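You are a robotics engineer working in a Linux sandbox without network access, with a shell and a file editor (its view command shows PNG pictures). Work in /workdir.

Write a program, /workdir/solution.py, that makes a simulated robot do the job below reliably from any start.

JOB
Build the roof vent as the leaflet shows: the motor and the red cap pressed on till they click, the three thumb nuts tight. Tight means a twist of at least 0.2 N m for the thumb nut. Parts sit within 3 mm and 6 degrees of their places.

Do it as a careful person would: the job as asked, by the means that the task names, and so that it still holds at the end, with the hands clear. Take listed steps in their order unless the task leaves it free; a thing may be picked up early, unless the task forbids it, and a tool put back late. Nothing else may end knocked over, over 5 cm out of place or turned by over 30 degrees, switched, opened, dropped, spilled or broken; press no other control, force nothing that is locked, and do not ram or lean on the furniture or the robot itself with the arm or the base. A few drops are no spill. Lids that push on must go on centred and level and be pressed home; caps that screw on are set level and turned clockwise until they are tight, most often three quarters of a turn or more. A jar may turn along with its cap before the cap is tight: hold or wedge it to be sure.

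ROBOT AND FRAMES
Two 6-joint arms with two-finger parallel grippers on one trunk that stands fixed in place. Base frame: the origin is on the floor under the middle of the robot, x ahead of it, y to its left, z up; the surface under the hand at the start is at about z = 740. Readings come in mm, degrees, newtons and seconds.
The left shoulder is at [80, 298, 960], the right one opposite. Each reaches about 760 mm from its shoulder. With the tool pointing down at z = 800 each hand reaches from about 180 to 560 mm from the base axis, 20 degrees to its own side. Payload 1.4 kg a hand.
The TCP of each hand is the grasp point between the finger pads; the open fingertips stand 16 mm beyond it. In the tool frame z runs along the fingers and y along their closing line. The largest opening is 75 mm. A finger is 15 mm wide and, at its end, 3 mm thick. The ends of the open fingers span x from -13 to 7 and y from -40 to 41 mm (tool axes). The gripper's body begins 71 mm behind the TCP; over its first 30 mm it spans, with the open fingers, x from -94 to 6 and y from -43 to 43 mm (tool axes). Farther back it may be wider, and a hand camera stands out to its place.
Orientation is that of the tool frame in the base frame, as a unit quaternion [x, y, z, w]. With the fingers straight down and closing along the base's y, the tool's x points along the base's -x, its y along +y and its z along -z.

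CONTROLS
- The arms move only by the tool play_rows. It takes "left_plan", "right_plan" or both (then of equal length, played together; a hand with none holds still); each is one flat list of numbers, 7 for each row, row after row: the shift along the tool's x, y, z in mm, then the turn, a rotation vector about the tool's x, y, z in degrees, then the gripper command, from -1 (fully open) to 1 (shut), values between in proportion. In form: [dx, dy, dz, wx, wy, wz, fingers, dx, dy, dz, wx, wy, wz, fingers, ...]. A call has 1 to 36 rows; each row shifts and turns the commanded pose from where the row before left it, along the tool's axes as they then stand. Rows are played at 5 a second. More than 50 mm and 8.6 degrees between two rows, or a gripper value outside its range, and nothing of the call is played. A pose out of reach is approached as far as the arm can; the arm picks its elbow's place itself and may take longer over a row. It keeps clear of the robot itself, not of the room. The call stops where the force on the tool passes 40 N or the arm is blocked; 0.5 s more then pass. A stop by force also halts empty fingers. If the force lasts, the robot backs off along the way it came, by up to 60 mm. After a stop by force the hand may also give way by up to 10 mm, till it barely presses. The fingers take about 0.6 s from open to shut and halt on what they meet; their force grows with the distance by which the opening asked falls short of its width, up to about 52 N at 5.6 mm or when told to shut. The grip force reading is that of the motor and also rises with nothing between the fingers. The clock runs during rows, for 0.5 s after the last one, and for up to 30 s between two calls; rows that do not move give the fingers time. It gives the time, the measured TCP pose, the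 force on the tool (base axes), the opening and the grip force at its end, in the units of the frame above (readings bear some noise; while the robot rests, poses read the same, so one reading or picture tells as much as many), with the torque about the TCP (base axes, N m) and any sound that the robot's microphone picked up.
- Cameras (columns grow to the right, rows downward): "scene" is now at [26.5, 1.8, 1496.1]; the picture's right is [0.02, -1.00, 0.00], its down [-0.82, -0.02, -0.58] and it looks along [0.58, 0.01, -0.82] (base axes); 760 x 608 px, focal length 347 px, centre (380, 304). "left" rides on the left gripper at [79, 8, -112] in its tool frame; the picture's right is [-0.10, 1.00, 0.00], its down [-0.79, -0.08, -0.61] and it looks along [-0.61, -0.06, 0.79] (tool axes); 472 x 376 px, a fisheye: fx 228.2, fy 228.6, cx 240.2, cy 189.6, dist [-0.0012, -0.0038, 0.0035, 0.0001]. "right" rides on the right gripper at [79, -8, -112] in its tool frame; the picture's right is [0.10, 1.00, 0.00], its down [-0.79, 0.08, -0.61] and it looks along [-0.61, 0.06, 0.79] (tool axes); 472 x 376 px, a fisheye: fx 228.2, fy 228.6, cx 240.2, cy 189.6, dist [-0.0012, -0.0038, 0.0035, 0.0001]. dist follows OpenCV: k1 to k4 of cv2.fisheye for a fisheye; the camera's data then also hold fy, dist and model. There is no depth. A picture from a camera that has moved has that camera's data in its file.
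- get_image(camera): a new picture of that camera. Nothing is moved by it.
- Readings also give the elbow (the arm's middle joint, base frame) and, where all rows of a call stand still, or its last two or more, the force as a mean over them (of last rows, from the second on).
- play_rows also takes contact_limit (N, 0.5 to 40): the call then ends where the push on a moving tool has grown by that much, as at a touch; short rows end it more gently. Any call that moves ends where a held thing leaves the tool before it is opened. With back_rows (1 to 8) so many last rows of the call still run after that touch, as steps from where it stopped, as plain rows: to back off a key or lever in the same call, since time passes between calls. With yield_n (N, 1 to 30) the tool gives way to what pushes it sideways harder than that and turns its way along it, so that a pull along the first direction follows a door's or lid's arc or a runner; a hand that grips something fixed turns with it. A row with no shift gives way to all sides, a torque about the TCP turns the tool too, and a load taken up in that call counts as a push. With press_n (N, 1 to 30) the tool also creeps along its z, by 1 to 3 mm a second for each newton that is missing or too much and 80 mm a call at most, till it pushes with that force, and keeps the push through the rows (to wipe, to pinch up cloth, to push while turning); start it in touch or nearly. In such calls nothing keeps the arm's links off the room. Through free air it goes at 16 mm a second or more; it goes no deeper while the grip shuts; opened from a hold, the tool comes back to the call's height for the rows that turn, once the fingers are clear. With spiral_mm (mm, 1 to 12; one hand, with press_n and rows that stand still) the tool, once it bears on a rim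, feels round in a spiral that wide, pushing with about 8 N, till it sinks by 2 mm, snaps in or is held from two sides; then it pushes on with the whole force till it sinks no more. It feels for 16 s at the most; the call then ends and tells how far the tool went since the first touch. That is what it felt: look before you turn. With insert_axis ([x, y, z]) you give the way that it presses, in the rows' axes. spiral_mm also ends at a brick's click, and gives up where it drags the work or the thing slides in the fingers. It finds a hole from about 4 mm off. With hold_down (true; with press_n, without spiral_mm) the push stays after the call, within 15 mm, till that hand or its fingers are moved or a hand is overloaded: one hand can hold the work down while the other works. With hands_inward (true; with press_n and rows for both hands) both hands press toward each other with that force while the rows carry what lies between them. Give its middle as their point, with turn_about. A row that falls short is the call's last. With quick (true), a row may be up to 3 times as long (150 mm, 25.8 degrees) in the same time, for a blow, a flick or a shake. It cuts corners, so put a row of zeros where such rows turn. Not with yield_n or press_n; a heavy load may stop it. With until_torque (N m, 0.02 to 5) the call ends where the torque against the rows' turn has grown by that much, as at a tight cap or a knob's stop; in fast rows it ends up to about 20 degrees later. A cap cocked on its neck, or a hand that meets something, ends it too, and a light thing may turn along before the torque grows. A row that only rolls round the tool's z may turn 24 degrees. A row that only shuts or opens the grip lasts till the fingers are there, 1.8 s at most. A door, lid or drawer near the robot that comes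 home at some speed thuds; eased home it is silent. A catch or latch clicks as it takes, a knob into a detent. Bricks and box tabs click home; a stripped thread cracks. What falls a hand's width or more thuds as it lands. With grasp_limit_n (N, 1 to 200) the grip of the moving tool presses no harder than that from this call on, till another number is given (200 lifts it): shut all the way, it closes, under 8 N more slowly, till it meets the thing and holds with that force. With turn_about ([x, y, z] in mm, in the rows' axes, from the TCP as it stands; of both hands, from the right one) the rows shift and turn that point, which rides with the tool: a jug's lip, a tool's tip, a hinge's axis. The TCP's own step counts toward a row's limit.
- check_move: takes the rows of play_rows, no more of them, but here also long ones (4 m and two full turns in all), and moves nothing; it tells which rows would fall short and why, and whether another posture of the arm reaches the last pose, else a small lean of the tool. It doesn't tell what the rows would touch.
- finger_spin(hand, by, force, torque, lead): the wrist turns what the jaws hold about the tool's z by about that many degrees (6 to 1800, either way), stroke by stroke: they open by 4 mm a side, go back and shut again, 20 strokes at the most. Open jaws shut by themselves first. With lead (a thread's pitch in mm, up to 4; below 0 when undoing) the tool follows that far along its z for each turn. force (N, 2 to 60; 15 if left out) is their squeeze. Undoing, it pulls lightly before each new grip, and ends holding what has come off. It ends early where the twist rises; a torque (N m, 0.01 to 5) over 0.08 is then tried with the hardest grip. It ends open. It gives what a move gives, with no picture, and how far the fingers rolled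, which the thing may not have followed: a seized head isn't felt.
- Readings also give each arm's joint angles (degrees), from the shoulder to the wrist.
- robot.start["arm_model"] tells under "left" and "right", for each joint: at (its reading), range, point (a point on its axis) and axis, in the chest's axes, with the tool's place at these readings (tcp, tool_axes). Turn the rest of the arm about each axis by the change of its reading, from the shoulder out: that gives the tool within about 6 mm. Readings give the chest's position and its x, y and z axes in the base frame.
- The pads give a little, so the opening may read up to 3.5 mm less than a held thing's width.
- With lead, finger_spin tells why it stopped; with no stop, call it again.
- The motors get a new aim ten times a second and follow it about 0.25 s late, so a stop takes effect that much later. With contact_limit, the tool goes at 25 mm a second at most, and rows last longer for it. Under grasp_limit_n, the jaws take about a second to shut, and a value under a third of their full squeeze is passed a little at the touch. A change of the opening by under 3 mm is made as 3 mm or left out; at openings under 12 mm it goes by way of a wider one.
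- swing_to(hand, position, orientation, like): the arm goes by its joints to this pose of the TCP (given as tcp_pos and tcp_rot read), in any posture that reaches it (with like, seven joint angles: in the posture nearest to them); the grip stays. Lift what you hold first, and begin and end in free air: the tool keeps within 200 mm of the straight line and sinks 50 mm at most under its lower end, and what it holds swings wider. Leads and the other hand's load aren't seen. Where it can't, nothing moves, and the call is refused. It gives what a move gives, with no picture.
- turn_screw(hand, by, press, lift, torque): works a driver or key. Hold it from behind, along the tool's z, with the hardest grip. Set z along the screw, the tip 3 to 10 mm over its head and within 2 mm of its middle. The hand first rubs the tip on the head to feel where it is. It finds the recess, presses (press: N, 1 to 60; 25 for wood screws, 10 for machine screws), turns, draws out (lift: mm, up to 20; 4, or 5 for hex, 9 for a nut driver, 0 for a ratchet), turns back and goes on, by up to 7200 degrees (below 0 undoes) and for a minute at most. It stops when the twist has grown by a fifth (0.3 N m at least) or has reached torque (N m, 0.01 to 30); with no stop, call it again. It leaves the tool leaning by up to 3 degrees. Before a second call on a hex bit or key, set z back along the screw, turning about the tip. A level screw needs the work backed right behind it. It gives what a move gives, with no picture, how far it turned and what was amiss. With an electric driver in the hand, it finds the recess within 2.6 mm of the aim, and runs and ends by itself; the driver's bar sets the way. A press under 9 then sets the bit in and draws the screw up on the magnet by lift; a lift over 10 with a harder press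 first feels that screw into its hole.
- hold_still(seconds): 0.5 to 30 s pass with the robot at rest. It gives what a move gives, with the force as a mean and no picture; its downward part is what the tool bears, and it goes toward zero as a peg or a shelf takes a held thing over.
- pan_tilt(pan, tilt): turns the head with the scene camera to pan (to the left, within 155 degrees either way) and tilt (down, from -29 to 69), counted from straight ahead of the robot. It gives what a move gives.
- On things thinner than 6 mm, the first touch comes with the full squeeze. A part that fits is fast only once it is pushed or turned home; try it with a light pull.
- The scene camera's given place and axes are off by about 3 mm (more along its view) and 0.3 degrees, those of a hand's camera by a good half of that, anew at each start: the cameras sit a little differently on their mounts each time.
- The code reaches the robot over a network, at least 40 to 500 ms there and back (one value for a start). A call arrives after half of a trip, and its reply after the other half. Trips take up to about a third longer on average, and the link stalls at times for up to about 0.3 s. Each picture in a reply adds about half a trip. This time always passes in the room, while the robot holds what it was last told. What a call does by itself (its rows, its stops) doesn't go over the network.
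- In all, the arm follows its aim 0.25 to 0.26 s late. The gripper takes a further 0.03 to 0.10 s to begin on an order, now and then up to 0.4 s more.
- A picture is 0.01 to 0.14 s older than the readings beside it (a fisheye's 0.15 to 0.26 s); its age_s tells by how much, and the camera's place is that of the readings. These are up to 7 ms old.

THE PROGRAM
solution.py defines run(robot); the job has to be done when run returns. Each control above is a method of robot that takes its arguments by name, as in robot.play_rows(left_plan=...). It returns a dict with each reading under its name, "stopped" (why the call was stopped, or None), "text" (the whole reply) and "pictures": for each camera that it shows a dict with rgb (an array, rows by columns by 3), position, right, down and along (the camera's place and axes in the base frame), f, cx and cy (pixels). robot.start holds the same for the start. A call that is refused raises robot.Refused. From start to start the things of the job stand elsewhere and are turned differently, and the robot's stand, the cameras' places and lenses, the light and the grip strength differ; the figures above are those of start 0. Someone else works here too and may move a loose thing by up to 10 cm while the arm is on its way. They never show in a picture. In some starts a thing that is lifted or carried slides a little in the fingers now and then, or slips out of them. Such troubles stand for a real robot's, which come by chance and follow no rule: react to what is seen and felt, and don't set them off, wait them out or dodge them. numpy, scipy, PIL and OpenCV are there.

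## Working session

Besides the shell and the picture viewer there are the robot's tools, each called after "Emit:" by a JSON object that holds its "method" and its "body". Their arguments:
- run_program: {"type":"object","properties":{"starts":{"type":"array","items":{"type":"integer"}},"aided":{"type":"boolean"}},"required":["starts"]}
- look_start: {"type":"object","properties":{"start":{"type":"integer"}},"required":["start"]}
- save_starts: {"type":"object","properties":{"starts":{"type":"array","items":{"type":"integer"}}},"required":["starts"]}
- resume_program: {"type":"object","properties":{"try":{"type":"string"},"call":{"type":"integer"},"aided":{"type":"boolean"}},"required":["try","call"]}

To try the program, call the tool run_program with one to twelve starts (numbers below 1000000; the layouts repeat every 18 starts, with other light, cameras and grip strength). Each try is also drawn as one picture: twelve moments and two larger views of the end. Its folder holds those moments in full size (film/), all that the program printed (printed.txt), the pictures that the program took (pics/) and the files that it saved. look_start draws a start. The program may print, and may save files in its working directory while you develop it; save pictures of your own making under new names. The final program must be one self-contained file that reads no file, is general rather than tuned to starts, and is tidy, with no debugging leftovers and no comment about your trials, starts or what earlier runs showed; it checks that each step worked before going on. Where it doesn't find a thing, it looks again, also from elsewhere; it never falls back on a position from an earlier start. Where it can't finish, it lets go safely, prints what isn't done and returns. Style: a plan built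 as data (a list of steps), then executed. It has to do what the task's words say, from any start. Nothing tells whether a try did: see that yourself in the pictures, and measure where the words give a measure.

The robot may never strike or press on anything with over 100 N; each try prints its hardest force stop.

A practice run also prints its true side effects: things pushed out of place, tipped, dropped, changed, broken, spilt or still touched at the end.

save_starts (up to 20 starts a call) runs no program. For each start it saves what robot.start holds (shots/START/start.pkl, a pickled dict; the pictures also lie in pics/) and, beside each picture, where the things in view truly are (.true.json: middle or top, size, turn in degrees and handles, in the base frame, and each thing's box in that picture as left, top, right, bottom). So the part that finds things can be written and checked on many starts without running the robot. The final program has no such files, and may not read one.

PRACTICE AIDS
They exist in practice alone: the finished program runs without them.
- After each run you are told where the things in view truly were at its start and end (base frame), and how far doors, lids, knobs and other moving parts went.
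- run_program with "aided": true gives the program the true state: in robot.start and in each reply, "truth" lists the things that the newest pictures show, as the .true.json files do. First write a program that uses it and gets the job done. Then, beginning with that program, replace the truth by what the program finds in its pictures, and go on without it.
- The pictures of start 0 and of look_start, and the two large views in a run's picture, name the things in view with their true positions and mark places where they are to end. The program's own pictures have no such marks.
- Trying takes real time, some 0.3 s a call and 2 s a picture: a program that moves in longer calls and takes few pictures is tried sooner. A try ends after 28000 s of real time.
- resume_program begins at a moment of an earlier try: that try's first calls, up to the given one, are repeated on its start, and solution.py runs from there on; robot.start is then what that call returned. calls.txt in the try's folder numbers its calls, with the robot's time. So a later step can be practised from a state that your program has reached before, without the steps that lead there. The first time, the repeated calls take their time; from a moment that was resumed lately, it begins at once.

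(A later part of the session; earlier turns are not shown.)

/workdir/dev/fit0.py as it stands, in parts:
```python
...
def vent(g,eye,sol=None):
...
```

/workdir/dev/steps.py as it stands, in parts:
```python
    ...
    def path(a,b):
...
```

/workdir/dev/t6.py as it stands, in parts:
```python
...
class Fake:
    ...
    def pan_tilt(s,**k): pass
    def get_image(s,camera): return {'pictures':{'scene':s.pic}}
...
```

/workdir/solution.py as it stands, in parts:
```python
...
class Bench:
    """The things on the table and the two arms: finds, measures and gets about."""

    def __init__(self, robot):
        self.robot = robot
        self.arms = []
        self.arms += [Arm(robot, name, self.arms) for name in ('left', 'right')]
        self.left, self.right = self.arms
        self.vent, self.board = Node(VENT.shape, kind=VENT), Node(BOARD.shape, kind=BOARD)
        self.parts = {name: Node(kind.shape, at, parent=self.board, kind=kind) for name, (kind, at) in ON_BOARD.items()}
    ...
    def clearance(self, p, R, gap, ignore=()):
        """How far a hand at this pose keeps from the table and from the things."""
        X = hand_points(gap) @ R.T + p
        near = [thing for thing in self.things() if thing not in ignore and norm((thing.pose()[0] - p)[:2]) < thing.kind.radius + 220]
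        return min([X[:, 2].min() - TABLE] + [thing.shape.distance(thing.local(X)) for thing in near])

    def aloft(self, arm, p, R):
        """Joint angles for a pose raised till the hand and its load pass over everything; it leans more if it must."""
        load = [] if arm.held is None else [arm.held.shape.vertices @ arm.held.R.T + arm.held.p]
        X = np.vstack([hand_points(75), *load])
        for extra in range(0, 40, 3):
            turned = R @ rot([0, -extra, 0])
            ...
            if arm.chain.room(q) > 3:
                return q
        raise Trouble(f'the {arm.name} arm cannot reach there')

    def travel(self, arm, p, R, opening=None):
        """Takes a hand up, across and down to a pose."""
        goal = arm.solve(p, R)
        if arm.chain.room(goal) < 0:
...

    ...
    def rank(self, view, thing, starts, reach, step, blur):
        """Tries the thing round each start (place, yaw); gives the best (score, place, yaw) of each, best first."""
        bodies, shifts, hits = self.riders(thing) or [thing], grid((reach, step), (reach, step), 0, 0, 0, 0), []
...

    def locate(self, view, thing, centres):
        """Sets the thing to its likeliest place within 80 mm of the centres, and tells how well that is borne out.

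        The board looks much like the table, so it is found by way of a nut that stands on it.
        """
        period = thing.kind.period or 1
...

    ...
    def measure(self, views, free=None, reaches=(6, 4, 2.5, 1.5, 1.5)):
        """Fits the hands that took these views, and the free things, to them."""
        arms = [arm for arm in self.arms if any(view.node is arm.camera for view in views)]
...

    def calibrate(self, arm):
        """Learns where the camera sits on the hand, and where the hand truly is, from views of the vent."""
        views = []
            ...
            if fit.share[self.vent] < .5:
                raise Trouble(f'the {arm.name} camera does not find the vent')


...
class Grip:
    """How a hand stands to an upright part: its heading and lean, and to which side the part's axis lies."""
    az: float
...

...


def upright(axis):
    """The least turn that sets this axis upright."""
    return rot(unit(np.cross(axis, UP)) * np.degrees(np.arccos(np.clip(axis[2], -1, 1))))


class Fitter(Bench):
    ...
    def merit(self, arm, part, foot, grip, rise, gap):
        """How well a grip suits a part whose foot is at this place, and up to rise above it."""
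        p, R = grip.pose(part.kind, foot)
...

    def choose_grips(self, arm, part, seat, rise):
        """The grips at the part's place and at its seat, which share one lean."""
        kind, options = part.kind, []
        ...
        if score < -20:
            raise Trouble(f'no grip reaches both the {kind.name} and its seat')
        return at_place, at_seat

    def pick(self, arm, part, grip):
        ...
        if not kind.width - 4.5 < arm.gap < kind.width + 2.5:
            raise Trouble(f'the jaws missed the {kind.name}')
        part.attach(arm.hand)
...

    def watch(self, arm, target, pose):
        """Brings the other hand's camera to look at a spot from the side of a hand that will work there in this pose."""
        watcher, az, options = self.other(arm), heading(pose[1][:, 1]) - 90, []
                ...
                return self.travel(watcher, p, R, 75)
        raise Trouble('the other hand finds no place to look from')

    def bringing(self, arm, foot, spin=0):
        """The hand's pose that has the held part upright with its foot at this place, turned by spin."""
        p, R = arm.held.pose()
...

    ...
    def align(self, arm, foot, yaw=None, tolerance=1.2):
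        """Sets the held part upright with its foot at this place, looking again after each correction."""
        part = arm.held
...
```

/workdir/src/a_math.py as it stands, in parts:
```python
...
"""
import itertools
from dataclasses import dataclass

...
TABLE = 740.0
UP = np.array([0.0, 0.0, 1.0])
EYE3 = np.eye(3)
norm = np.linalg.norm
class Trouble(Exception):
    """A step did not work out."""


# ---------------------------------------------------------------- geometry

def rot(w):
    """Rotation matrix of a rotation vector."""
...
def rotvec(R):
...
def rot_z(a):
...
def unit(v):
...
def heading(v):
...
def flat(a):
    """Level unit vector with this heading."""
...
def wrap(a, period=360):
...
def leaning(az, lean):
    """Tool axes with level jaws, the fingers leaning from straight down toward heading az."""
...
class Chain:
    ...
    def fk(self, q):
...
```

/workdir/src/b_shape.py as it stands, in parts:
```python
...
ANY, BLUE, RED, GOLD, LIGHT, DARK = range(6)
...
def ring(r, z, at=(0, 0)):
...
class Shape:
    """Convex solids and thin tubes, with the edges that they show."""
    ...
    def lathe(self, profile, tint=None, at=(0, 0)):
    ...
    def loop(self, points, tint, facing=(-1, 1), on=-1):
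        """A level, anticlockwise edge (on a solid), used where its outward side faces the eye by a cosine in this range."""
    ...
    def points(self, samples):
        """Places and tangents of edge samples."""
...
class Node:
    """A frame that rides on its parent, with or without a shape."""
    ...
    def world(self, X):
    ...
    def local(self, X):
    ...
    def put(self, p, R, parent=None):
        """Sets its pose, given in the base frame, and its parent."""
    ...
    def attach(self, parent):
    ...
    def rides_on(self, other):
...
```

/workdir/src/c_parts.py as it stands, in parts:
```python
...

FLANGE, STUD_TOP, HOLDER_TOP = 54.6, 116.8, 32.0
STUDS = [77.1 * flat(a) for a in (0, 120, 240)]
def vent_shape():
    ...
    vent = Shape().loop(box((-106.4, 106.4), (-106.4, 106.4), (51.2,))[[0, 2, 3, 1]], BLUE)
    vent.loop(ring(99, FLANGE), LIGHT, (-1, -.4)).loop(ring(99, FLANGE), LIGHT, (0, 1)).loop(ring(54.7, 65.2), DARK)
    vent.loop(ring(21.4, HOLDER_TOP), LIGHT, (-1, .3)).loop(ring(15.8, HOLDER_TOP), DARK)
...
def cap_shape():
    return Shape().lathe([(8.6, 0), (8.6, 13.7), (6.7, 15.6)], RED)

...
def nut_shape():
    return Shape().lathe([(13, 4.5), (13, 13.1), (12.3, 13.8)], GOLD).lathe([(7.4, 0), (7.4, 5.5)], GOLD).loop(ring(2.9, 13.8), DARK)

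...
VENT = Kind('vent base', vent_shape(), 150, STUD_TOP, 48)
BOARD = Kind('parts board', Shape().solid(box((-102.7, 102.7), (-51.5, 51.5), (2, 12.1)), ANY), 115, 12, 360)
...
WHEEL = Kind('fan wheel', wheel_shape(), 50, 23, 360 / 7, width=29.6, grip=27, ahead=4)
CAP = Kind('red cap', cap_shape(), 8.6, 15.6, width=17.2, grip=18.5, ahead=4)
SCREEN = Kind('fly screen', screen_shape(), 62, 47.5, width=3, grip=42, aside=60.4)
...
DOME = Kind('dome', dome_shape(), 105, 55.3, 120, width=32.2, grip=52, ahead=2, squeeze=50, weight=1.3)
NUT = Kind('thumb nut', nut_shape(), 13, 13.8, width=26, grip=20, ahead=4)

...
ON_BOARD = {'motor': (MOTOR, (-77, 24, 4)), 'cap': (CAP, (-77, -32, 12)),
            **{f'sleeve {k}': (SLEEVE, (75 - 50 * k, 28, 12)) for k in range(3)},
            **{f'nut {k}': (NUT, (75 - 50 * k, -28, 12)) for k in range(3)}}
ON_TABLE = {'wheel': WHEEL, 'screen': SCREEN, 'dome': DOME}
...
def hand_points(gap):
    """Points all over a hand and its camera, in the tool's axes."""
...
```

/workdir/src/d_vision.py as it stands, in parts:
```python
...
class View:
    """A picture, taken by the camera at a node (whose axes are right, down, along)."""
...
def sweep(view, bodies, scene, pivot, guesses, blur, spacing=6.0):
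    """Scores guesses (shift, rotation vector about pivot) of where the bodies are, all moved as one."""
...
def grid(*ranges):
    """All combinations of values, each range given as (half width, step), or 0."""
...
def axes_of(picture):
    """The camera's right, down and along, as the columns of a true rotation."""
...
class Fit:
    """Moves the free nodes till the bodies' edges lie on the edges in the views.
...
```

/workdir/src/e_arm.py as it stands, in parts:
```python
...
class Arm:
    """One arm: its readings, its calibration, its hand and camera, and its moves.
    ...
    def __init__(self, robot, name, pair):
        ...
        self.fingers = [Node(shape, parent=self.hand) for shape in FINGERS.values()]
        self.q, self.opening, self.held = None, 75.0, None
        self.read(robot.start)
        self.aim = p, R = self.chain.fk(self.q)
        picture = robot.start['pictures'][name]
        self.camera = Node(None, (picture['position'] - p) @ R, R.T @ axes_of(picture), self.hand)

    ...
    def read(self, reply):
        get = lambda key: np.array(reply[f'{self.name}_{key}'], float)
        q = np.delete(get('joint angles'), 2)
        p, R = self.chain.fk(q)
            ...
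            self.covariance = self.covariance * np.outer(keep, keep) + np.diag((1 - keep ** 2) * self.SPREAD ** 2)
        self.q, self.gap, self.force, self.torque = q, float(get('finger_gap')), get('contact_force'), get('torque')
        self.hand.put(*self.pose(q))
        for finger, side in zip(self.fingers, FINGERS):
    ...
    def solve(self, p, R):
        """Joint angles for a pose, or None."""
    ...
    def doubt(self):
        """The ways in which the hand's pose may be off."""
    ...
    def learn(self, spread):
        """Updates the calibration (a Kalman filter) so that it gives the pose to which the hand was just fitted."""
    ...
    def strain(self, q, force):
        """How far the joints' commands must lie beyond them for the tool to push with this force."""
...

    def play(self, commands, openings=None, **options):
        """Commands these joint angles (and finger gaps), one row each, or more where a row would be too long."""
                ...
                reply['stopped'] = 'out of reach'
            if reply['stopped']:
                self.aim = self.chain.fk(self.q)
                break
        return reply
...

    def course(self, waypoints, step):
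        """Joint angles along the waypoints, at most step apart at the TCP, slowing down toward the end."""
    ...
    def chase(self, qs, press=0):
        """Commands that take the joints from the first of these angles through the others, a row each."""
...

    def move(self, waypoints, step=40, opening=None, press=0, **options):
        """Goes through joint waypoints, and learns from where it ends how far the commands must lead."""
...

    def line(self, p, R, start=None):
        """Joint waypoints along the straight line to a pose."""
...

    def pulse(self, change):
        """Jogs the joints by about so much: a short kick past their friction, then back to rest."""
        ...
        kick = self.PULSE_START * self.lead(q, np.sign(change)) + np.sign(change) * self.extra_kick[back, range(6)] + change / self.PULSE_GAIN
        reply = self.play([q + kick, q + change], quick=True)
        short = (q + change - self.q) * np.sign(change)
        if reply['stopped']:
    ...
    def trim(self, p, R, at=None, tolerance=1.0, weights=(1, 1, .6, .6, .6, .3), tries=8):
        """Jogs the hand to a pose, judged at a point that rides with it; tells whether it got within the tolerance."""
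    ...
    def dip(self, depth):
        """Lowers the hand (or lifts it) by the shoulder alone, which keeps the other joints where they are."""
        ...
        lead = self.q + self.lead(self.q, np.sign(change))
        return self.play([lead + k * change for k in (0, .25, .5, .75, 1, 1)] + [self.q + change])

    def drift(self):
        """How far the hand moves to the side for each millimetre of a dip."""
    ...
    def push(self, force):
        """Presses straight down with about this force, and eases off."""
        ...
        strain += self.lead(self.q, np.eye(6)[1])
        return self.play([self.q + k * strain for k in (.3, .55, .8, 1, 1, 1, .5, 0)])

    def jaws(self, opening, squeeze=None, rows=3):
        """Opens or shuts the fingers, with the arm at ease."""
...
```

View /workdir/v/a.png

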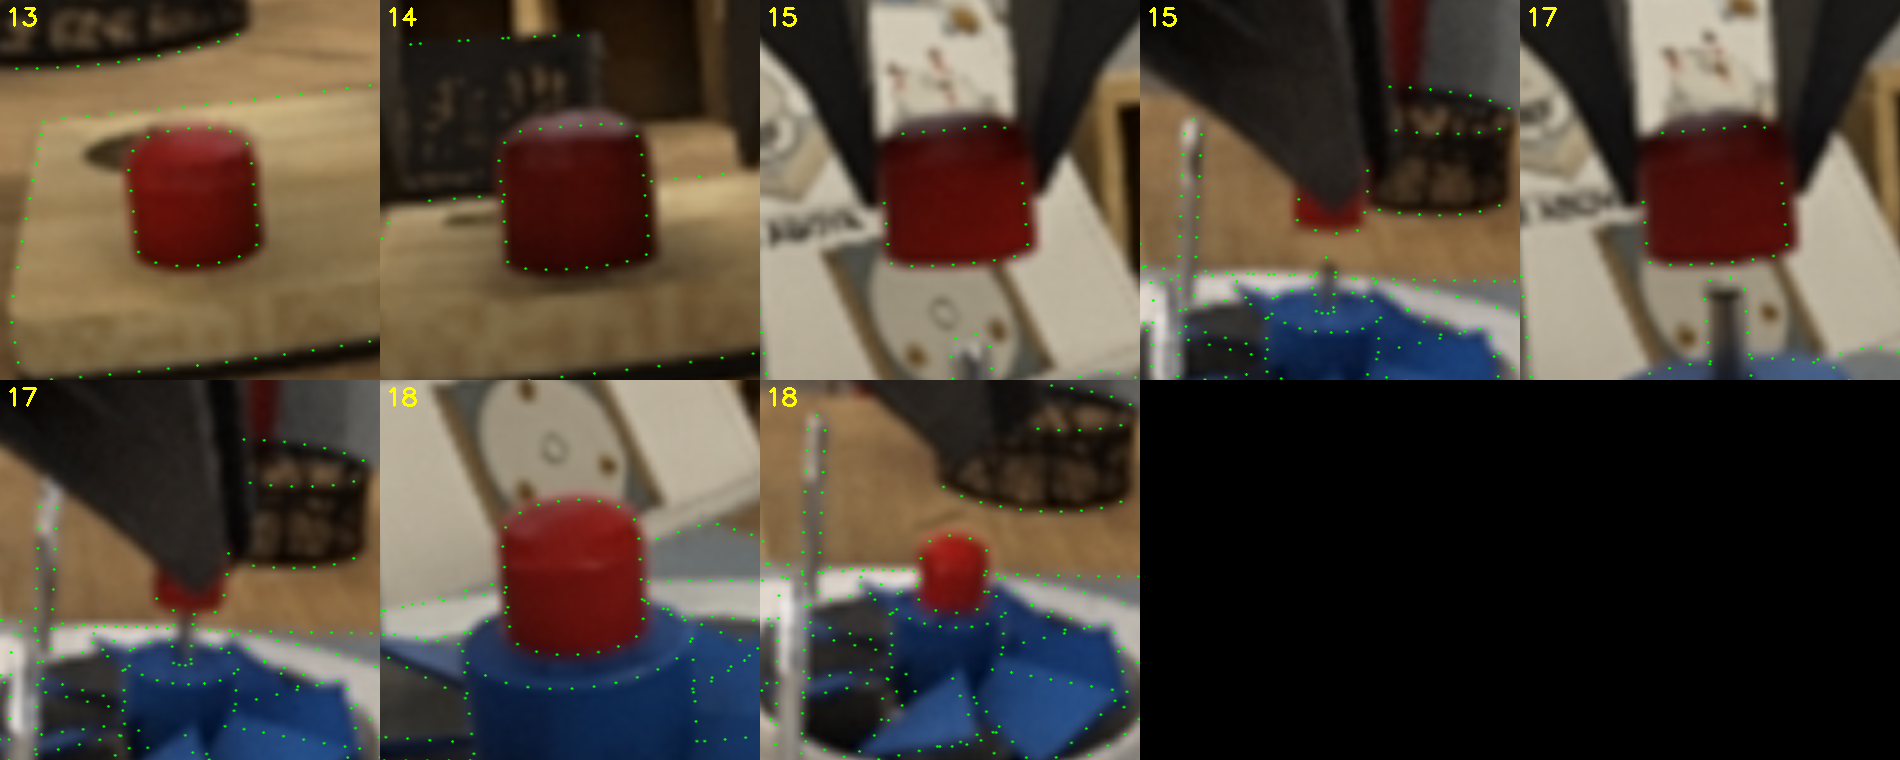

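```bash
cd /workdir && cp -r src src_old && python - <<'E'
import re
def sub(path,pairs):
    s=open(path).read()
    for a,b in pairs:
        assert s.count(a)==1,(path,a,s.count(a))
        s=s.replace(a,b)
    open(path,'w').write(s)
sub('src/c_parts.py',[
("lathe([(8.6, 0), (8.6, 13.7), (6.7, 15.6)], RED)","lathe([(9, 0), (9, 12.3), (7.4, 15), (4, 16.9), (.5, 17.4)], RED)"),
("Shape().lathe([(13, 4.5), (13, 13.1), (12.3, 13.8)], GOLD).lathe([(7.4, 0), (7.4, 5.5)], GOLD).loop(ring(2.9, 13.8), DARK)","Shape().lathe([(13.5, 4.5), (13.5, 13.3), (12.8, 14)], GOLD).lathe([(7.6, 0), (7.6, 5.5)], GOLD).loop(ring(2.9, 14), DARK)"),
("cap_shape(), 8.6, 15.6, width=17.2,","cap_shape(), 9, 17.4, width=18,"),
("nut_shape(), 13, 13.8, width=26,","nut_shape(), 13.5, 14, width=26.5,"),
])
sub('src/e_arm.py',[
("        self.q, self.opening, self.held = None, 75.0, None\n","        self.q, self.opening, self.held, self.adrift, self.clicked = None, 75.0, None, False, False\n"),
("        get = lambda key: np.array(reply[f'{self.name}_{key}'], float)\n","""        self.readings = {key: reply[f'{self.name}_{key}'] for key in ('tcp_pos', 'tcp_rot', 'joint angles', 'finger_gap')}
        get = lambda key: np.array(self.readings[key], float)
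"""),
("        self.q, self.gap, self.force, self.torque = q, float(get('finger_gap')), get('contact_force'), get('torque')\n","        self.q, self.gap = q, float(get('finger_gap'))\n"),
])
s=open('src/e_arm.py').read()
a=s.index("    def play(self");b=s.index("    def course(")
s=s[:a]+'''    def play(self, commands, openings=None, touch=False, **options):
        """Commands these joint angles (and finger gaps), one row each, or more where a row would be too long.

        Tells why the rows were stopped, if they were; unless a touch is expected, that is trouble.
        """
        if self.adrift:
            self.settle()
        rows, limit, stopped = [], 3 if options.get('quick') else 1, None
        load = 0 if self.held is None else self.held.kind.weight
        for q, opening in zip(commands, [self.opening] * len(commands) if openings is None else openings):
            (p0, R0), (p1, R1) = self.aim, self.chain.fk(q + self.strain(q, load * UP))
            turn = rotvec(R0.T @ R1)
            n = int(max(norm(p1 - p0) / 48, norm(turn) / 8.4) / limit) + 1
            rows += [[*(p1 - p0) @ R0 @ rot(turn * k / n) / n, *turn / n, 1 - opening / 37.5] for k in range(n)]
            self.aim, self.opening = (p1, R1), opening
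        while rows and not stopped:
            self.adrift = True
            reply = self.robot.play_rows(**{f'{self.name}_plan': np.ravel(rows[:36]).tolist()}, **options)
            stopped, rows = reply['stopped'] or ('out of reach' if 'out of reach' in reply['text'] else None), rows[36:]
            self.adrift, self.clicked = bool(stopped), self.clicked or 'snap' in (reply.get('heard') or '')
            for arm in self.pair:
                arm.read(reply)
        if self.held is not None and self.gap < .6 * self.held.kind.width:
            part, self.held = self.held, None
            part.attach(None)
            raise Lost(f'the {part.kind.name} slipped out of the fingers')
        if stopped and not touch:
            raise Trouble(f'the {self.name} arm was stopped ({stopped})')
        return stopped

    def settle(self):
        """Makes the present pose the commanded one, after rows that were stopped or fell short."""
        self.aim = self.chain.fk(self.q)
        with contextlib.suppress(self.robot.Refused):
            self.read(self.robot.swing_to(hand=self.name, position=self.readings['tcp_pos'],
                                          orientation=self.readings['tcp_rot'], like=self.readings['joint angles']))
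            self.adrift = False

'''+s[b:]
a=s.index("    def move(self");b=s.index("    def line(")
s=s[:a]+'''    def move(self, waypoints, step=40, opening=None, touch=False):
        """Goes through joint waypoints, and learns from where it ends how far the commands must lead."""
        qs = self.course(waypoints, step)
        way, commands = np.sign(qs[-1] - qs[-2]), self.chase(qs) + [qs[-1]]
        self.play(commands, None if opening is None else [opening] * len(commands), touch)
        if not touch:
            short = (qs[-1] - self.q) * way
            telling = (abs(qs[-1] - qs[max(len(qs) - 5, 0)]) > 1.5) & (abs(short) < 1.2)
            self.extra_lead[(way < 0).astype(int), range(6)] += .2 * short * telling
            self.extra_lead = self.extra_lead.clip(-.4 * self.FRICTION.max(0) - .2, .8)

'''+s[b:]
a=s.index("    def line(");b=s.index("    def pulse(")
s=s[:a]+'''    def path(self, poses):
        qs = [self.solve(p, R) for p, R in poses]
        if min(map(self.chain.room, qs)) < -1:
            raise Trouble(f'the {self.name} arm cannot reach there')
        return qs

    def line(self, p, R, start=None):
        """Joint waypoints along the straight line to a pose."""
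        p0, R0 = start or self.hand.pose()
        turn = rotvec(R @ R0.T)
        n = int(max(norm(p - p0) / 20, norm(turn) / 6)) + 1
        return self.path((p0 + (p - p0) * k / n, rot(turn * k / n) @ R0) for k in range(1, n + 1))

    def go(self, p, R, step=15, **options):
        self.move(self.line(p, R), step, **options)

    def lift(self, height, touch=False):
        self.go(self.hand.p + height * UP, self.hand.R, 9, touch=touch)

'''+s[b:]
s=s.replace('''        reply = self.play([q + kick, q + change], quick=True)
''','''        self.play([q + kick, q + change], quick=True)
''').replace('''        if reply['stopped']:
            raise Trouble(f'the {self.name} arm is hindered')
''','')
s=s.replace("        return self.play([lead + k * change for k in (0, .25, .5, .75, 1, 1)] + [self.q + change])","        self.play([lead + k * change for k in (0, .25, .5, .75, 1, 1)] + [self.q + change], touch=True)")
s=s.replace("        return self.play([self.q + k * strain for k in (.3, .55, .8, 1, 1, 1, .5, 0)])\n",'''        self.play([self.q + k * strain for k in (.3, .55, .8, 1, 1, 1, .5, 0)], touch=True)

    def wiggle(self, force=3):
        """Presses down lightly while a growing push to the side goes round, so that a held part finds its hole."""
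        lead = self.q + self.lead(self.q, np.eye(6)[1])
        pushes = [(1.5 + k / 8.5) * flat(60 * k) - force * min(1, (k + 1) / 4) * UP for k in range(18)]
        self.play([lead + self.strain(self.q, push) for push in (0 * UP, *pushes, -force * UP, -force * UP)], touch=True)
''')
a=s.index("    def jaws(")
s=s[:a]+'''    def jaws(self, opening, squeeze=200, rows=3):
        """Opens or shuts the fingers, with the arm at ease."""
        self.play([self.q] * rows, [opening] * rows, touch=True, grasp_limit_n=squeeze)

'''
open('src/e_arm.py','w').write(s)
sub('src/a_math.py',[("import itertools\n","import contextlib\nimport itertools\n"),
('''    """A step did not work out."""
''','''    """A step did not work out."""


class Lost(Trouble):
    """A part is not where it should be."""
''')])
E
cat > src/f_bench.py <<'E'
# ---------------------------------------------------------------- what is known of the bench

LOOSE = (4, 4, 0, 0, 0, 3)


class Bench:
    """The things on the table and the two arms: finds, measures and gets about."""

    def __init__(self, robot):
        self.robot = robot
        self.arms = []
        self.arms += [Arm(robot, name, self.arms) for name in ('left', 'right')]
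        self.left, self.right = self.arms
        self.vent, self.board = Node(VENT.shape, kind=VENT), Node(BOARD.shape, kind=BOARD)
        self.parts = {name: Node(kind.shape, at, parent=self.board, kind=kind) for name, (kind, at) in ON_BOARD.items()}
        self.parts |= {name: Node(kind.shape, kind=kind) for name, kind in ON_TABLE.items()}
        self.head, self.head_error = Node(), Node()
        self.head_error.parent = self.head

    def things(self):
        return [self.vent, self.board, *self.parts.values()]

    def loose(self):
        """The things that stand on the table by themselves."""
        return [thing for thing in self.things()[1:] if thing.parent is None]

    def scene(self):
        return self.things() + [node for arm in self.arms for node in (arm.hand, *arm.fingers)]

    def riders(self, thing):
        return [other for other in self.things() if other.rides_on(thing)]

    def other(self, arm):
        return self.right if arm is self.left else self.left

    # ---- getting about

    def clearance(self, p, R, gap, ignore=()):
        """How far a hand at this pose keeps from the table and from the things."""
        X = hand_points(gap) @ R.T + p
        near = [thing for thing in self.things() if thing not in ignore and norm((thing.pose()[0] - p)[:2]) < thing.kind.radius + 220]
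        return min([X[:, 2].min() - TABLE] + [thing.shape.distance(thing.local(X)) for thing in near])

    def aloft(self, arm, p, R):
        """Joint angles for a pose raised till the hand and its load pass over everything; it leans more if it must."""
        load = [] if arm.held is None else [arm.held.shape.vertices @ arm.held.R.T + arm.held.p]
        X = np.vstack([hand_points(75), *load])
        cruise = max(thing.pose()[0][2] + thing.kind.height for thing in self.riders(self.vent)) + 28
        for extra in range(0, 40, 3):
            turned = R @ rot([0, -extra, 0])
            q = arm.solve(np.r_[p[:2], max(p[2], cruise - (X @ turned[2]).min())], turned)
            if arm.chain.room(q) > 3:
                return q
        raise Trouble(f'the {arm.name} arm cannot reach there')

    def travel(self, arm, p, R, opening=None):
        """Takes a hand up, across and down to a pose."""
        if arm.room(p, R) < 0:
            raise Trouble(f'the {arm.name} arm cannot reach there')
        if norm((p - arm.hand.p)[:2]) > 25 or norm(rotvec(R @ arm.hand.R.T)) > 12:
            up, over = self.aloft(arm, *arm.hand.pose()), self.aloft(arm, p, R)
            arm.move(arm.line(*arm.pose(up)) + [over] + arm.line(p, R, arm.pose(over)), opening=opening)
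        else:
            arm.go(p, R, 25, opening=opening)

    def park(self, arm):
        p = np.array([240, 450 * arm.side, 1000])
        if norm(p - arm.hand.p) > 30:
            self.travel(arm, p, leaning(20 * arm.side, 0))

    # ---- finding things with the head camera

    def overview(self, pan, tilt):
        self.robot.pan_tilt(pan=pan, tilt=tilt)
        picture = self.robot.get_image(camera='scene')['pictures']['scene']
        self.head.put(picture['position'], axes_of(picture))
        return View(picture, self.head_error)

    def rank(self, view, thing, starts, reach, step, blur):
        """Tries the thing round each start (place, yaw); gives the best (score, place, yaw) of each, best first."""
        bodies, shifts, hits = self.riders(thing) or [thing], grid((reach, step), (reach, step), 0, 0, 0, 0), []
        scene = bodies + [finger for arm in self.arms if view.node is arm.camera for finger in arm.fingers]
        for p, yaw in starts:
            thing.p, thing.R = p, rot_z(yaw)
            scores = sweep(view, bodies, scene, p, shifts, blur, 2 * blur)
            if thing is not self.vent:
                scores[abs(self.vent.local(p + shifts[:, :3])[:, :2]).max(1) < 110] = -1
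            hits.append((scores.max(), p + shifts[scores.argmax(), :3], yaw))
        return sorted(hits, key=lambda hit: -hit[0])

    def locate(self, view, thing, centres):
        """Sets the thing to its likeliest place within 80 mm of the centres, and tells how well that is borne out.

        The board looks much like the table, so it is found by way of a nut that stands on it.
        """
        period = thing.kind.period or 1
        if thing is self.board:
            spots = [nut.p * [1, 1, 0] for nut in self.riders(thing) if nut.kind is NUT]
            seeds = self.rank(view, Node(NUT.shape), [(c + BOARD.height * UP, 0) for c in centres], 80, 5, 1.5)[:2]
            starts = [(p - BOARD.height * UP - rot_z(yaw) @ spot, yaw) for _, p, _ in seeds for spot in spots for yaw in range(0, 360, 8)]
        else:
            yaws = (-16, 0, 16) if period < 60 and thing.kind.period else (0,)
            seeds = self.rank(view, thing, itertools.product(centres, yaws), 80, 8, 2.5)[:3]
            starts = [(p, yaw) for _, p, _ in seeds for yaw in np.arange(-(period // 2), period / 2, 4)]
        best = self.rank(view, thing, starts, 8, 2.5, 1.5)[:3]
        score, thing.p, yaw = self.rank(view, thing, [(p, yaw + turn) for _, p, yaw in best for turn in (-4, -2, 0, 2, 4)], 6, 1.5, 1)[0]
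        thing.R = rot_z(yaw)
        Fit([view], self.riders(thing), self.riders(thing), {thing: LOOSE}, (2, 1.5))
        return score

    def survey(self, things, pan=5, tilt=52):
        """Finds these things anywhere on the table, with the arms out of the way, and how the head camera sits."""
        for arm in self.arms:
            self.park(arm)
        view = self.overview(pan, tilt)
        scores = [self.locate(view, thing, grid((160, 160), (480, 160), 0) + [590, 0, TABLE]) for thing in things]
        Fit([view], self.things(), self.things(), dict.fromkeys(things, LOOSE) | {self.head_error: (3, 3, 5, .3, .3, .3)}, (2, 1.5, 1.5))
        return scores

    # ---- measuring with the hand cameras

    def measure(self, views, free=None, reaches=(6, 4, 2.5, 1.5, 1.5), origins=None):
        """Fits the hands that took these views, and the free things, to them."""
        arms = [arm for arm in self.arms if any(view.node is arm.camera for view in views)]
        free = dict.fromkeys(self.loose(), LOOSE) | (free or {}) | {arm.hand: arm.doubt() for arm in arms}
        fit = Fit(views, self.things(), self.scene(), free, reaches, {arm.hand: arm.pose(arm.q) for arm in arms} | (origins or {}))
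        for arm in arms:
            arm.learn(fit.spread[arm.hand])
        return fit

    def calibrate(self, arm):
        """Learns where the camera sits on the hand, and where the hand truly is, from views of the vent."""
        for k, (az, lean, back, height) in enumerate(((-30, 35, 70, 190), (-60, 50, 110, 165), (-5, 45, 60, 165))):
            az *= arm.side
            self.travel(arm, self.vent.p - back * flat(az) + height * UP, leaning(az, lean))
            view = arm.picture()
            if k == 0:
                Fit([view], arm.fingers, [arm.hand, *arm.fingers], {arm.camera: (2, 2, 2, .15, .15, .15)}, (8, 6, 4, 3, 2, 1.5))
                for blur, reach, step in ((3.5, 8, 1), (2, 1.5, .5)):
                    eye, axes = arm.camera.pose()
                    guesses = grid(0, 0, 0, (reach, step), (reach, step), (min(reach, 6), 2 * step))
                    guesses[:, 3:] = guesses[:, 3:] @ axes.T
                    turn = rot(-guesses[sweep(view, self.things(), self.scene(), eye, guesses, blur, 9).argmax(), 3:])
                    arm.hand.put(eye + turn @ (arm.hand.p - eye), turn @ arm.hand.R)
            if self.measure([view], reaches=(8, 6, 4, 3, 2, 1.5, 1.5)).share[self.vent] < .5:
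                raise Trouble(f'the {arm.name} camera does not find the vent')

    def prepare(self):
        self.survey([self.vent, *self.loose()])
        self.calibrate(self.right)
        self.park(self.right)
        self.calibrate(self.left)

    def spot(self, arm, part):
        """Measures a part that stands under the hand; it is lost if it does not show near its place."""
        view, thing = arm.picture(), self.board if part.parent is self.board else part
        if thing.parent is None:
            yaw, period = heading(thing.R[:, 0]), thing.kind.period % 360
            _, p, _ = self.rank(view, thing, [(thing.p, yaw)], 14, 2, 1.5)[0]
            _, thing.p, yaw = self.rank(view, thing, [(p, yaw + turn) for turn in grid((period / 2, 2))[:, 0]], 3, 1.5, 1.2)[0]
            thing.R = rot_z(yaw)
        self.recheck(arm, part, view)

    def recheck(self, arm, part, view=None):
        free = {} if part.parent is None else {part: (.7, .7, .3, .5, .5, 0)}
        if self.measure([view or arm.picture()], free, (8, 6, 4, 2.5, 1.5, 1.5)).share[part] < .4:
            raise Lost(f'the {part.kind.name} is not where it was')

    def search(self, part):
        """Finds a lost part again."""
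        self.survey([thing for thing in self.loose() if thing.kind.radius > 40])


E
cat > src/g_skills.py <<'E'
# ---------------------------------------------------------------- handling the parts

ELBOW_ROOM = 75
IN_HAND = (1.5, .8, 1.5, 1.5, 3, 1.5)
PITCH = 1.0
TIGHT = .22     # N m


@dataclass
class Grip:
    """How a hand stands to an upright part: its heading and lean, and to which side the part's axis lies."""
    az: float
    lean: float
    side: int = 1

    def pose(self, kind, foot):
        offset = kind.grip * UP - kind.ahead * flat(self.az) - self.side * kind.aside * flat(self.az + 90)
        return foot + offset, leaning(self.az, self.lean)


def upright(axis):
    """The least turn that sets this axis upright."""
    return rot(unit(np.cross(axis, UP)) * np.degrees(np.arccos(np.clip(axis[2], -1, 1))))


def facing(R):
    """The heading of a tool with these axes."""
    return heading(R[:, 1]) - 90


class Fitter(Bench):
    """Picks parts up, brings them to their seats and makes them fast."""

    def __init__(self, robot):
        super().__init__(robot)
        self.grasp = None       # where the held part sits in the hand
        self.source = None      # where it was taken from, and at which heading of the hand
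        self.goal = None        # the grip with which it goes to its seat

    def place(self, step, height):
        return self.vent.world([*step.axis[:2], height])

    def offset(self, step):
        """How far the step's part is beside its axis, and the height of its foot."""
        foot = self.vent.local(self.parts[step.part].pose()[0])
        return norm(foot[:2] - step.axis[:2]), foot[2]

    def height(self, step):
        return self.offset(step)[1]

    def entered(self, step):
        aside, height = self.offset(step)
        return aside < 3.5 and height < step.mouth - step.entry

    def holder(self):
        return next((arm for arm in self.arms if arm.held is not None), None)

    # ---- choosing grips

    def merit(self, arm, part, foot, grip, rise, gap):
        """How well a grip suits a part whose foot is at this place, and up to rise above it."""
        p, R = grip.pose(part.kind, foot)
        qs = [arm.solve(p + height * UP, R) for height in (0, rise)]
        room = min(map(arm.chain.room, qs))
        if room < 3:
            return -99
        clear = self.clearance(p, R, gap, [part])
        return min(room, 12) + 3 * min(clear, 4) + .5 * min(clear, 14) - .06 * abs(qs[0][4] - 90)

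    def choose_stroke(self, arm, step):
        """The grips between which the hand can turn a nut farthest."""
        nut, foot, runs = self.parts[step.part], self.place(step, step.seat), []
        natural = heading(foot - arm.chain.points[0])
        for lean in (45, 50, 40, 55, 35):
            def free(grip):
                p, R = grip.pose(NUT, foot)
                return min(arm.room(p, R), arm.room(p + 12 * UP, R)) > 3 and self.clearance(p, R, 40, [nut]) > 1.5
            grips = [Grip(natural + turn, lean) for turn in range(48, -49, -4)]
            runs += [list(run) for fits, run in itertools.groupby(grips, free) if fits]
        run = max(runs, key=lambda run: len(run) - .1 * abs(run[0].lean - 45), default=[])
        if len(run) < 5:
            raise Trouble('the hand has no room to turn the nut')
        return run[0], run[-1]

    def choose_grips(self, arm, step):
        """The grips at the part's place and at its seat, which share one lean."""
        part, seat, options = self.parts[step.part], self.place(step, step.seat), []
        kind, natural = part.kind, heading(seat - arm.chain.points[0])
        rate = lambda grip: (self.merit(arm, part, seat, grip, step.mouth - step.seat + 15, kind.width + 12), grip)
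        first, last = self.choose_stroke(arm, step) if kind is NUT else (None, None)
        for lean, side in itertools.product([first.lean] if first else range(20, 70, 5), (1, -1) if kind.aside else (1,)):
            grips = [Grip(heading(part.pose()[0] - arm.chain.points[0]) + turn, lean, side) for turn in range(-48, 49, 12)]
            picks = [(self.merit(arm, part, part.pose()[0], grip, 40, kind.width + 22), grip) for grip in grips]
            if kind is DOME:
                turn = heading(self.vent.R[:, 0]) - heading(part.pose()[1][:, 0])
                pairs = [(pick, rate(Grip(natural + wrap(pick[1].az + turn - natural, kind.period), lean))) for pick in picks]
            elif kind is NUT:
                pairs = itertools.product(picks, [(20, Grip(min(first.az - 8, last.az + 64), lean))])
            else:
                pairs = itertools.product(picks, [rate(Grip(natural + turn, lean, side)) for turn in range(-48, 49, 12)])
            options += [(min(a[0], b[0]) + .3 * max(a[0], b[0]) - .12 * abs(lean - 35), a[1], b[1]) for a, b in pairs]
        score, at_place, at_seat = max(options, key=lambda option: option[0])
        if score < -20:
            raise Trouble(f'no grip reaches both the {kind.name} and its seat')
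        return at_place, at_seat

    def hand_for(self, step):
        """The arm on whose side the part is."""
        return self.left if self.vent.local(self.parts[step.part].pose()[0])[1] > -100 else self.right

    # ---- picking up and letting go

    def fetch(self, step):
        arm, part = self.hand_for(step), self.parts[step.part]
        kind = part.kind
        grip, self.goal = self.choose_grips(arm, step)
        p, R = grip.pose(kind, part.pose()[0])
        self.travel(arm, *arm.pose(self.aloft(arm, p - 25 * flat(grip.az), R)), 75)
        self.spot(arm, part)
        grip, self.goal = self.choose_grips(arm, step)
        for back, height, opening in ((10, 30, 75), (0, 3, kind.width + 26)):
            p, R = grip.pose(kind, part.pose()[0])
            arm.go(p + height * UP - back * flat(grip.az), R, 25 if back else 15, opening=opening)
            self.recheck(arm, part)
        arm.trim(*grip.pose(kind, part.pose()[0]), tolerance=1.5)
        arm.jaws(0, kind.squeeze, 7)
        if not kind.width - 4.5 < arm.gap < kind.width + 2.5 or arm.gap < .6 * kind.width:
            arm.jaws(kind.width + 26)
            raise Lost(f'the jaws missed the {kind.name}')
        self.source = part.pose()[0], part.parent, grip.az
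        part.attach(arm.hand)
        arm.held, self.grasp = part, (part.p, part.R)
        return arm

    def release(self, arm, parent):
        part, arm.held = arm.held, None
        part.attach(parent)
        arm.jaws(part.kind.width + 16)
        arm.lift(35 if part.kind is not NUT else 0)

    def put_back(self, arm):
        """Sets the held part down where it was taken from."""
        foot, parent, az = self.source
        self.travel(arm, *self.bringing(arm, foot + 12 * UP, wrap(az - facing(arm.hand.R))))
        arm.trim(*self.bringing(arm, foot + 10 * UP), arm.held.pose()[0])
        arm.lift(-12, touch=True)
        self.release(arm, parent)

    # ---- bringing a part to its seat

    def watch(self, arm, target, pose):
        """Brings the other hand's camera to look at a spot from the side of a hand that will work there in this pose."""
        watcher, az, options = self.other(arm), facing(pose[1]), []
        busy = cKDTree(hand_points(50) @ pose[1].T + pose[0])
        offsets = [(stud - target) * [1, 1, 0] for stud in self.vent.world(STUDS)]
        best_turn = 60 if arm.held.kind is NUT else 90
        for turn, lean, distance in itertools.product(range(48, 121, 8), (35, 45), range(130, 260, 15)):
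            way = flat(az + turn * arm.side)
            p, R = target - distance * way + 75 * UP, leaning(az + turn * arm.side, lean)
            room = watcher.room(p, R)
            if room > 3 and busy.query(hand_points(75) @ R.T + p, distance_upper_bound=ELBOW_ROOM)[0].min() > ELBOW_ROOM:
                open_view = min([28] + [abs(np.cross(way, d)[2]) for d in offsets if d @ way < -20])
                options.append((min(room, 10) - .12 * abs(turn - best_turn) + .3 * open_view - .1 * distance + .1 * lean, p, R))
        for _, p, R in sorted(options, key=lambda option: -option[0]):
            if self.clearance(p, R, 75) > 15:
                return self.travel(watcher, p, R, 75)
        raise Trouble('the other hand finds no place to look from')

    def bringing(self, arm, foot, spin=0):
        """The hand's pose that has the held part upright with its foot at this place, turned by spin."""
        p, R = arm.held.pose()
        turn = rot_z(spin) @ upright(R[:, 2])
        return foot + turn @ (arm.hand.p - p), turn @ arm.hand.R

    def sight(self, arm):
        """Measures the held part against the vent with both hands' cameras; it may have slid in the fingers."""
        part, (p, R) = arm.held, arm.hand.pose()
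        views = [arm.picture(), self.other(arm).picture()]
        slides = grid((13, 1.3), 0, (13, 1.3), 0, (20, 4), 0)
        sizes = norm(slides * [1, 1, 1, .4, .4, .4], axis=1)
        guesses = np.hstack([slides[:, :3] @ R.T, slides[:, 3:] @ R.T])
        scores = sum(sweep(view, [part], self.scene(), p, guesses, 1.3, 5) for view in views) - .008 * sizes
        if scores.max() > scores[sizes < 2.5].max() + .1:
            slide = slides[scores.argmax()]
            self.grasp = part.p, part.R = rot(slide[3:]) @ part.p + slide[:3], rot(slide[3:]) @ part.R
        return self.measure(views, {part: IN_HAND}, origins={part: self.grasp})

    def present(self, arm, step):
        """Carries the held part to just over its place, with the other hand looking on."""
        kind = arm.held.kind
        arm.lift(25)
        self.watch(arm, self.place(step, step.mouth + 10), self.goal.pose(kind, self.place(step, (step.mouth + step.seat) / 2)))
        over = self.place(step, max(step.mouth + 18, 72))
        self.travel(arm, *self.bringing(arm, over, wrap(self.goal.az - facing(arm.hand.R))))
        self.sight(arm)

    def align(self, arm, foot, tolerance=1.2):
        """Sets the held part upright with its foot at this place, looking again after each correction."""
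        part = arm.held
        for _ in range(4):
            keyed = part.kind is DOME
            spin = wrap(heading(self.vent.R[:, 0]) - heading(part.pose()[1][:, 0]), part.kind.period) if keyed else 0
            p, R = self.bringing(arm, foot, spin)
            if norm(p - arm.hand.p) > 12 or norm(rotvec(R @ arm.hand.R.T)) > 5:
                arm.go(p + 3 * UP, R)
            arm.trim(p, R, part.pose()[0], tolerance, (1, 1, .4, .6, .6, 1.3 if keyed else .2))
            before = part.pose()[0]
            self.sight(arm)
            if norm((part.pose()[0] - before)[:2]) < tolerance and norm((part.pose()[0] - foot)[:2]) < 1.5 * tolerance:
                break

    def enter(self, arm, step):
        """Gets the held part's foot past the mouth of its place; if it will not go in, tries a little to each side."""
        for ahead, aside in ((0, 0), (0, 0), (2, 0), (-2, 0), (0, 2), (0, -2)):
            shift = rot_z(facing(arm.hand.R)) @ [ahead, aside, 0]
            self.align(arm, self.place(step, step.mouth + 3) - 3 * arm.drift() + shift)
            arm.dip(self.height(step) - step.mouth + 3)
            if not self.entered(step) or arm.held.kind is NUT:
                arm.wiggle()
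            if not self.entered(step) or arm.held.kind is NUT:
                self.sight(arm)
            if self.entered(step):
                return
            arm.lift(step.mouth + 7 - self.height(step), touch=True)
        raise Trouble(f'the {arm.held.kind.name} does not go in')

    def lower(self, arm, step):
        arm.lift(step.seat - 2 - self.height(step), touch=True)
        if self.height(step) > step.seat + 4:
            arm.wiggle(4)

    # ---- the three ways of making a part fast

    def rest(self, arm, step):
        self.lower(arm, step)
        arm.push(4)

    def snap(self, arm, step):
        arm.clicked = False
        self.lower(arm, step)
        for force in (12, 17, 22):
            if not arm.clicked:
                arm.push(force)
        if not arm.clicked:
            arm.play([arm.q] * 3, touch=True, press_n=28, insert_axis=(-UP @ arm.hand.R).tolist())
        if not arm.clicked:
            raise Trouble(f'the {arm.held.kind.name} does not click')

    def thread(self, arm, step):
        foot, (p, R) = arm.held.pose()[0], arm.hand.pose()
        angle = wrap(self.choose_stroke(arm, step)[1].az - facing(R))
        turns = [rot_z(share * angle) for share in np.linspace(0, 1, 16)[1:]]
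        qs = arm.course(arm.path((foot + turn @ (p - foot), turn @ R) for turn in turns), 20)
        arm.play(arm.chase(qs, 3), touch=True)

    def inspect(self, arm, step):
        """Looks with both hands' cameras whether the part is on its axis, and how high."""
        part, views = self.parts[step.part], [arm.picture(), self.other(arm).picture()]
        part.p, part.R = np.array([*step.axis[:2], step.seat]), upright(part.R[:, 2]) @ part.R
        span = (step.mouth - step.seat) / 2
        guesses = grid(0, 0, (span + 4, 1), 0, 0, (part.kind.period / 2 * (part.kind is WHEEL), 4)) + [0, 0, span, 0, 0, 0]
        scores = sum(sweep(view, [part], self.scene(), part.pose()[0], guesses, 1.3, 5) for view in views)
        best = guesses[(scores - .002 * guesses[:, 2]).argmax()]
        part.p, part.R = part.p + best[:3], rot(best[3:]) @ part.R
        if self.measure(views, {part: (1, 1, 2, 1.5, 1.5, 2)}).share[part] < .35 or self.offset(step)[0] > 4:
            raise Lost(f'the {part.kind.name} does not show at its seat')
        if step.fastening != 'thread' and self.height(step) > step.seat + 3:
            raise Trouble(f'the {part.kind.name} is not home')

    def install(self, step):
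        arm = self.holder() or self.fetch(step)
        if not self.entered(step):
            self.present(arm, step)
            self.enter(arm, step)
        getattr(self, step.fastening)(arm, step)
        self.release(arm, self.vent)
        self.inspect(arm, step)

    # ---- screwing a nut down

    def round_nut(self, arm, nut, start, end, lean):
        """Joint angles that take the hand round the nut from one heading to another, a row each."""
        n = int(abs(end - start) / 7.5) + 1
        shares = np.r_[0, (np.arange(n) + .5) / n, 1]
        return np.array(arm.path(Grip(start + (end - start) * share, lean).pose(NUT, nut.pose()[0]) for share in shares))

    def screw_down(self, step):
        """Turns the nut, stroke by stroke, till it is down and twice in a row stops the hand with the twist asked for."""
        nut, arm = self.parts[step.part], self.hand_for(step)
        first, last = self.choose_stroke(arm, step)
        self.park(self.other(arm))
        wide, drop = NUT.width + 12, PITCH * (first.az - last.az) / 360
        if norm(arm.hand.p - nut.pose()[0]) > 30:
            self.travel(arm, *last.pose(NUT, nut.pose()[0]), wide)
        nut.p, nut.R = np.array([*step.axis[:2], nut.p[2]]), EYE3
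        due, stops = nut.p[2], 0
        while stops < 2:
            if due < step.seat - 4:
                raise Trouble('the nut does not come tight')
            back = self.round_nut(arm, nut, facing(arm.hand.R), first.az, first.lean)
            arm.play([arm.q, *arm.chase(back), back[-1]], [wide] * (len(back) + 3))
            if self.measure([arm.picture()], {nut: (0, 0, .7, 0, 0, 0)}).share[nut] < .25:
                raise Lost('the nut does not show on its stud')
            arm.trim(*first.pose(NUT, nut.pose()[0]), tolerance=3, weights=(.8, .8, 1, .3, .3, .1), tries=3)
            forth = arm.chase(self.round_nut(arm, nut, first.az, last.az, first.lean), 1)
            shut = NUT.width - 5.2 - 1.5 * (due < step.seat - 1.5)
            stopped = arm.play([arm.q, *forth], [shut] * (len(forth) + 1), touch=True, until_torque=TIGHT)
            due, stops = due - drop, stops + 1 if 'torque' in (stopped or '') and nut.p[2] < step.seat + 2 else 0
        arm.jaws(wide)
        arm.lift(25)

    # ---- whole steps

    def recover(self, step, trouble):
        """Gets ready for another go at a step."""
        arm = self.holder()
        if arm is None:
            for arm in self.arms:
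                if arm.opening < 60 and arm.gap < 60:
                    arm.jaws(min(arm.gap + 16, 75))
            if isinstance(trouble, Lost):
                self.search(self.parts[step.part])

    def carry_out(self, step):
        """Does a step; after a mishap it sets things right and tries again, a few times."""
        part, mishap = self.parts[step.part], None
        for _ in range(4):
            try:
                if mishap:
                    print(f'{step.part}: {mishap}; trying again')
                    self.recover(step, mishap)
                if not (step.fastening == 'thread' and part.parent is self.vent and self.entered(step)):
                    self.install(step)
                if step.fastening == 'thread':
                    self.screw_down(step)
                return
            except (Trouble, self.robot.Refused) as trouble:
                mishap = trouble
        raise mishap

    def withdraw(self):
        """Sets down what is still held, and takes the hands away."""
        for arm in sorted(self.arms, key=lambda arm: arm.held is not None):
            with contextlib.suppress(Trouble, self.robot.Refused):
                if arm.held is not None:
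                    self.put_back(arm)
            with contextlib.suppress(Trouble, self.robot.Refused):
                if arm.held is None:
                    arm.jaws(max(arm.opening, min(arm.gap + 12, 75)))
                    self.park(arm)


E
cat > src/h_plan.py <<'E'
# ---------------------------------------------------------------- the plan

@dataclass(eq=False)
class Step:
    """Which part goes where on the vent base, and how it is made fast. Heights are its foot's, over the table."""
    part: str
    axis: np.ndarray
    mouth: float            # where it first meets what takes it
    seat: float             # where it is home
    fastening: str          # 'rest', 'snap' or 'thread'
    entry: float = 3.5      # how far below the mouth it has surely gone in


def build_plan():
    middle = np.zeros(3)
    return [Step('motor', middle, HOLDER_TOP, 14.5, 'snap'),
            Step('wheel', middle, SHAFT_TOP, 61.5, 'rest'),
            Step('cap', middle, SHAFT_TOP, 85.5, 'snap'),
            Step('screen', middle, COLLAR_TOP, 55, 'rest'),
            *[Step(f'sleeve {k}', stud, STUD_TOP, 55, 'rest') for k, stud in enumerate(STUDS)],
            Step('dome', middle, STUD_TOP - 22, 85.3, 'rest'),
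            *[Step(f'nut {k}', stud, STUD_TOP + 2, 110.3, 'thread', entry=1.4) for k, stud in enumerate(STUDS)]]


def run(robot):
    fitter, plan = Fitter(robot), build_plan()
    try:
        fitter.prepare()
        while plan:
            fitter.carry_out(plan[0])
            plan.pop(0)
        print('The roof vent is built.')
    except (Trouble, robot.Refused) as trouble:
        print(f'Stopped: {trouble}. Not done: {", ".join(step.part for step in plan)}.')
    fitter.withdraw()
E
sed -i 's/^FLANGE, STUD_TOP, HOLDER_TOP = 54.6, 116.8, 32.0/HOLDER_TOP, FLANGE, COLLAR_TOP, SHAFT_TOP, STUD_TOP = 32.0, 54.6, 65.2, 97.5, 116.8/; s/ring(54.7, 65.2)/ring(54.7, COLLAR_TOP)/' src/c_parts.py
cat dev/t9.py; ls shots/3 shots/3/pics; python -c "
import json;print(json.load(open('/workdir/shots/3/pics/000_scene.true.json')))" | cut -c1-1200
```

```text
exec(open('/workdir/dev/rf.py').read())
pl=[]
for run,i in (('005_start0',10),('004_start1',3),('004_start4',3),('004_start6',3)):
    d=pics(load(run))[i];im=d['rgb'].astype(float)[::-1,::-1]
    # inner edge of the left finger, rows with a bright, even background
    X=[];Y=[]
    for r in range(120,215):
        row=im[r,150:200,1];k=np.argmax(np.diff(row))
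        if k<7 or k>42: continue
        lo,hi=row[k-6:k-3].mean(),row[k+4:k+7].mean()
        if hi-lo<110 or row[k+4:k+7].std()>5: continue
        t=(row[k-4:k+6]-lo)/(hi-lo);c=k+5.5-t.sum()
        X+=list(np.arange(k-4,k+6)-c);Y+=list(t)
    X,Y=np.array(X),np.array(Y);print(run,len(X))
    if len(X): pl.append(plot([(X,Y),(-X,1-Y)],run,450,350))
save('a',tile(pl,4))
shots/3:
pics
start.pkl

shots/3/pics:
000_left.json
000_left.png
000_left.true.json
000_right.json
000_right.png
000_right.true.json
000_scene.json
000_scene.png
000_scene.true.json
{'time_s': 0.0, 'things': [{'name': 'fan wheel', 'centre': [667.0, 208.0, 752.0], 'size': [98.0, 100.0, 24.0], 'yaw': -80.0, 'tilt': 0, 'foot_top_z': [740.0, 764.0], 'box': [274, 272, 307, 298]}, {'name': 'fly screen', 'centre': [611.0, 362.0, 764.0], 'size': [125.0, 125.0, 49.0], 'yaw': -78.0, 'tilt': 0, 'foot_top_z': [740.0, 789.0], 'box': [226, 294, 260, 322]}, {'name': 'vent dome', 'centre': [561.0, -284.0, 768.0], 'size': [211.0, 208.0, 56.0], 'yaw': -88.0, 'tilt': 0, 'foot_top_z': [740.0, 796.0], 'box': [417, 281, 485, 328]}, {'name': 'spacer sleeve', 'centre': [494.0, 260.0, 777.0], 'size': [14.0, 14.0, 50.0], 'yaw': -89.0, 'tilt': 0, 'foot_top_z': [752.0, 802.0], 'box': [260, 321, 271, 334]}, {'name': 'spacer sleeve', 'centre': [495.0, 210.0, 777.0], 'size': [14.0, 14.0, 50.0], 'yaw': -89.0, 'tilt': 0, 'foot_top_z': [752.0, 802.0], 'box': [279, 319, 289, 333]}, {'name': 'spacer sleeve', 'centre': [495.0, 160.0, 777.0], 'size': [14.0, 14.0, 50.0], 'yaw': -89.0, 'tilt': 0, 'foot_top_z': [752.0, 802.0], 'box': [298, 317, 306, 331]}, {'name': 'fan motor', 'centre': [489.0, 312.0, 786.0], 'size': [32.0, 32.0, 84.0], 'yaw': -89.0, 'tilt': 0, 'foot_top_z': [744.0, 828.0], 'box': [
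```

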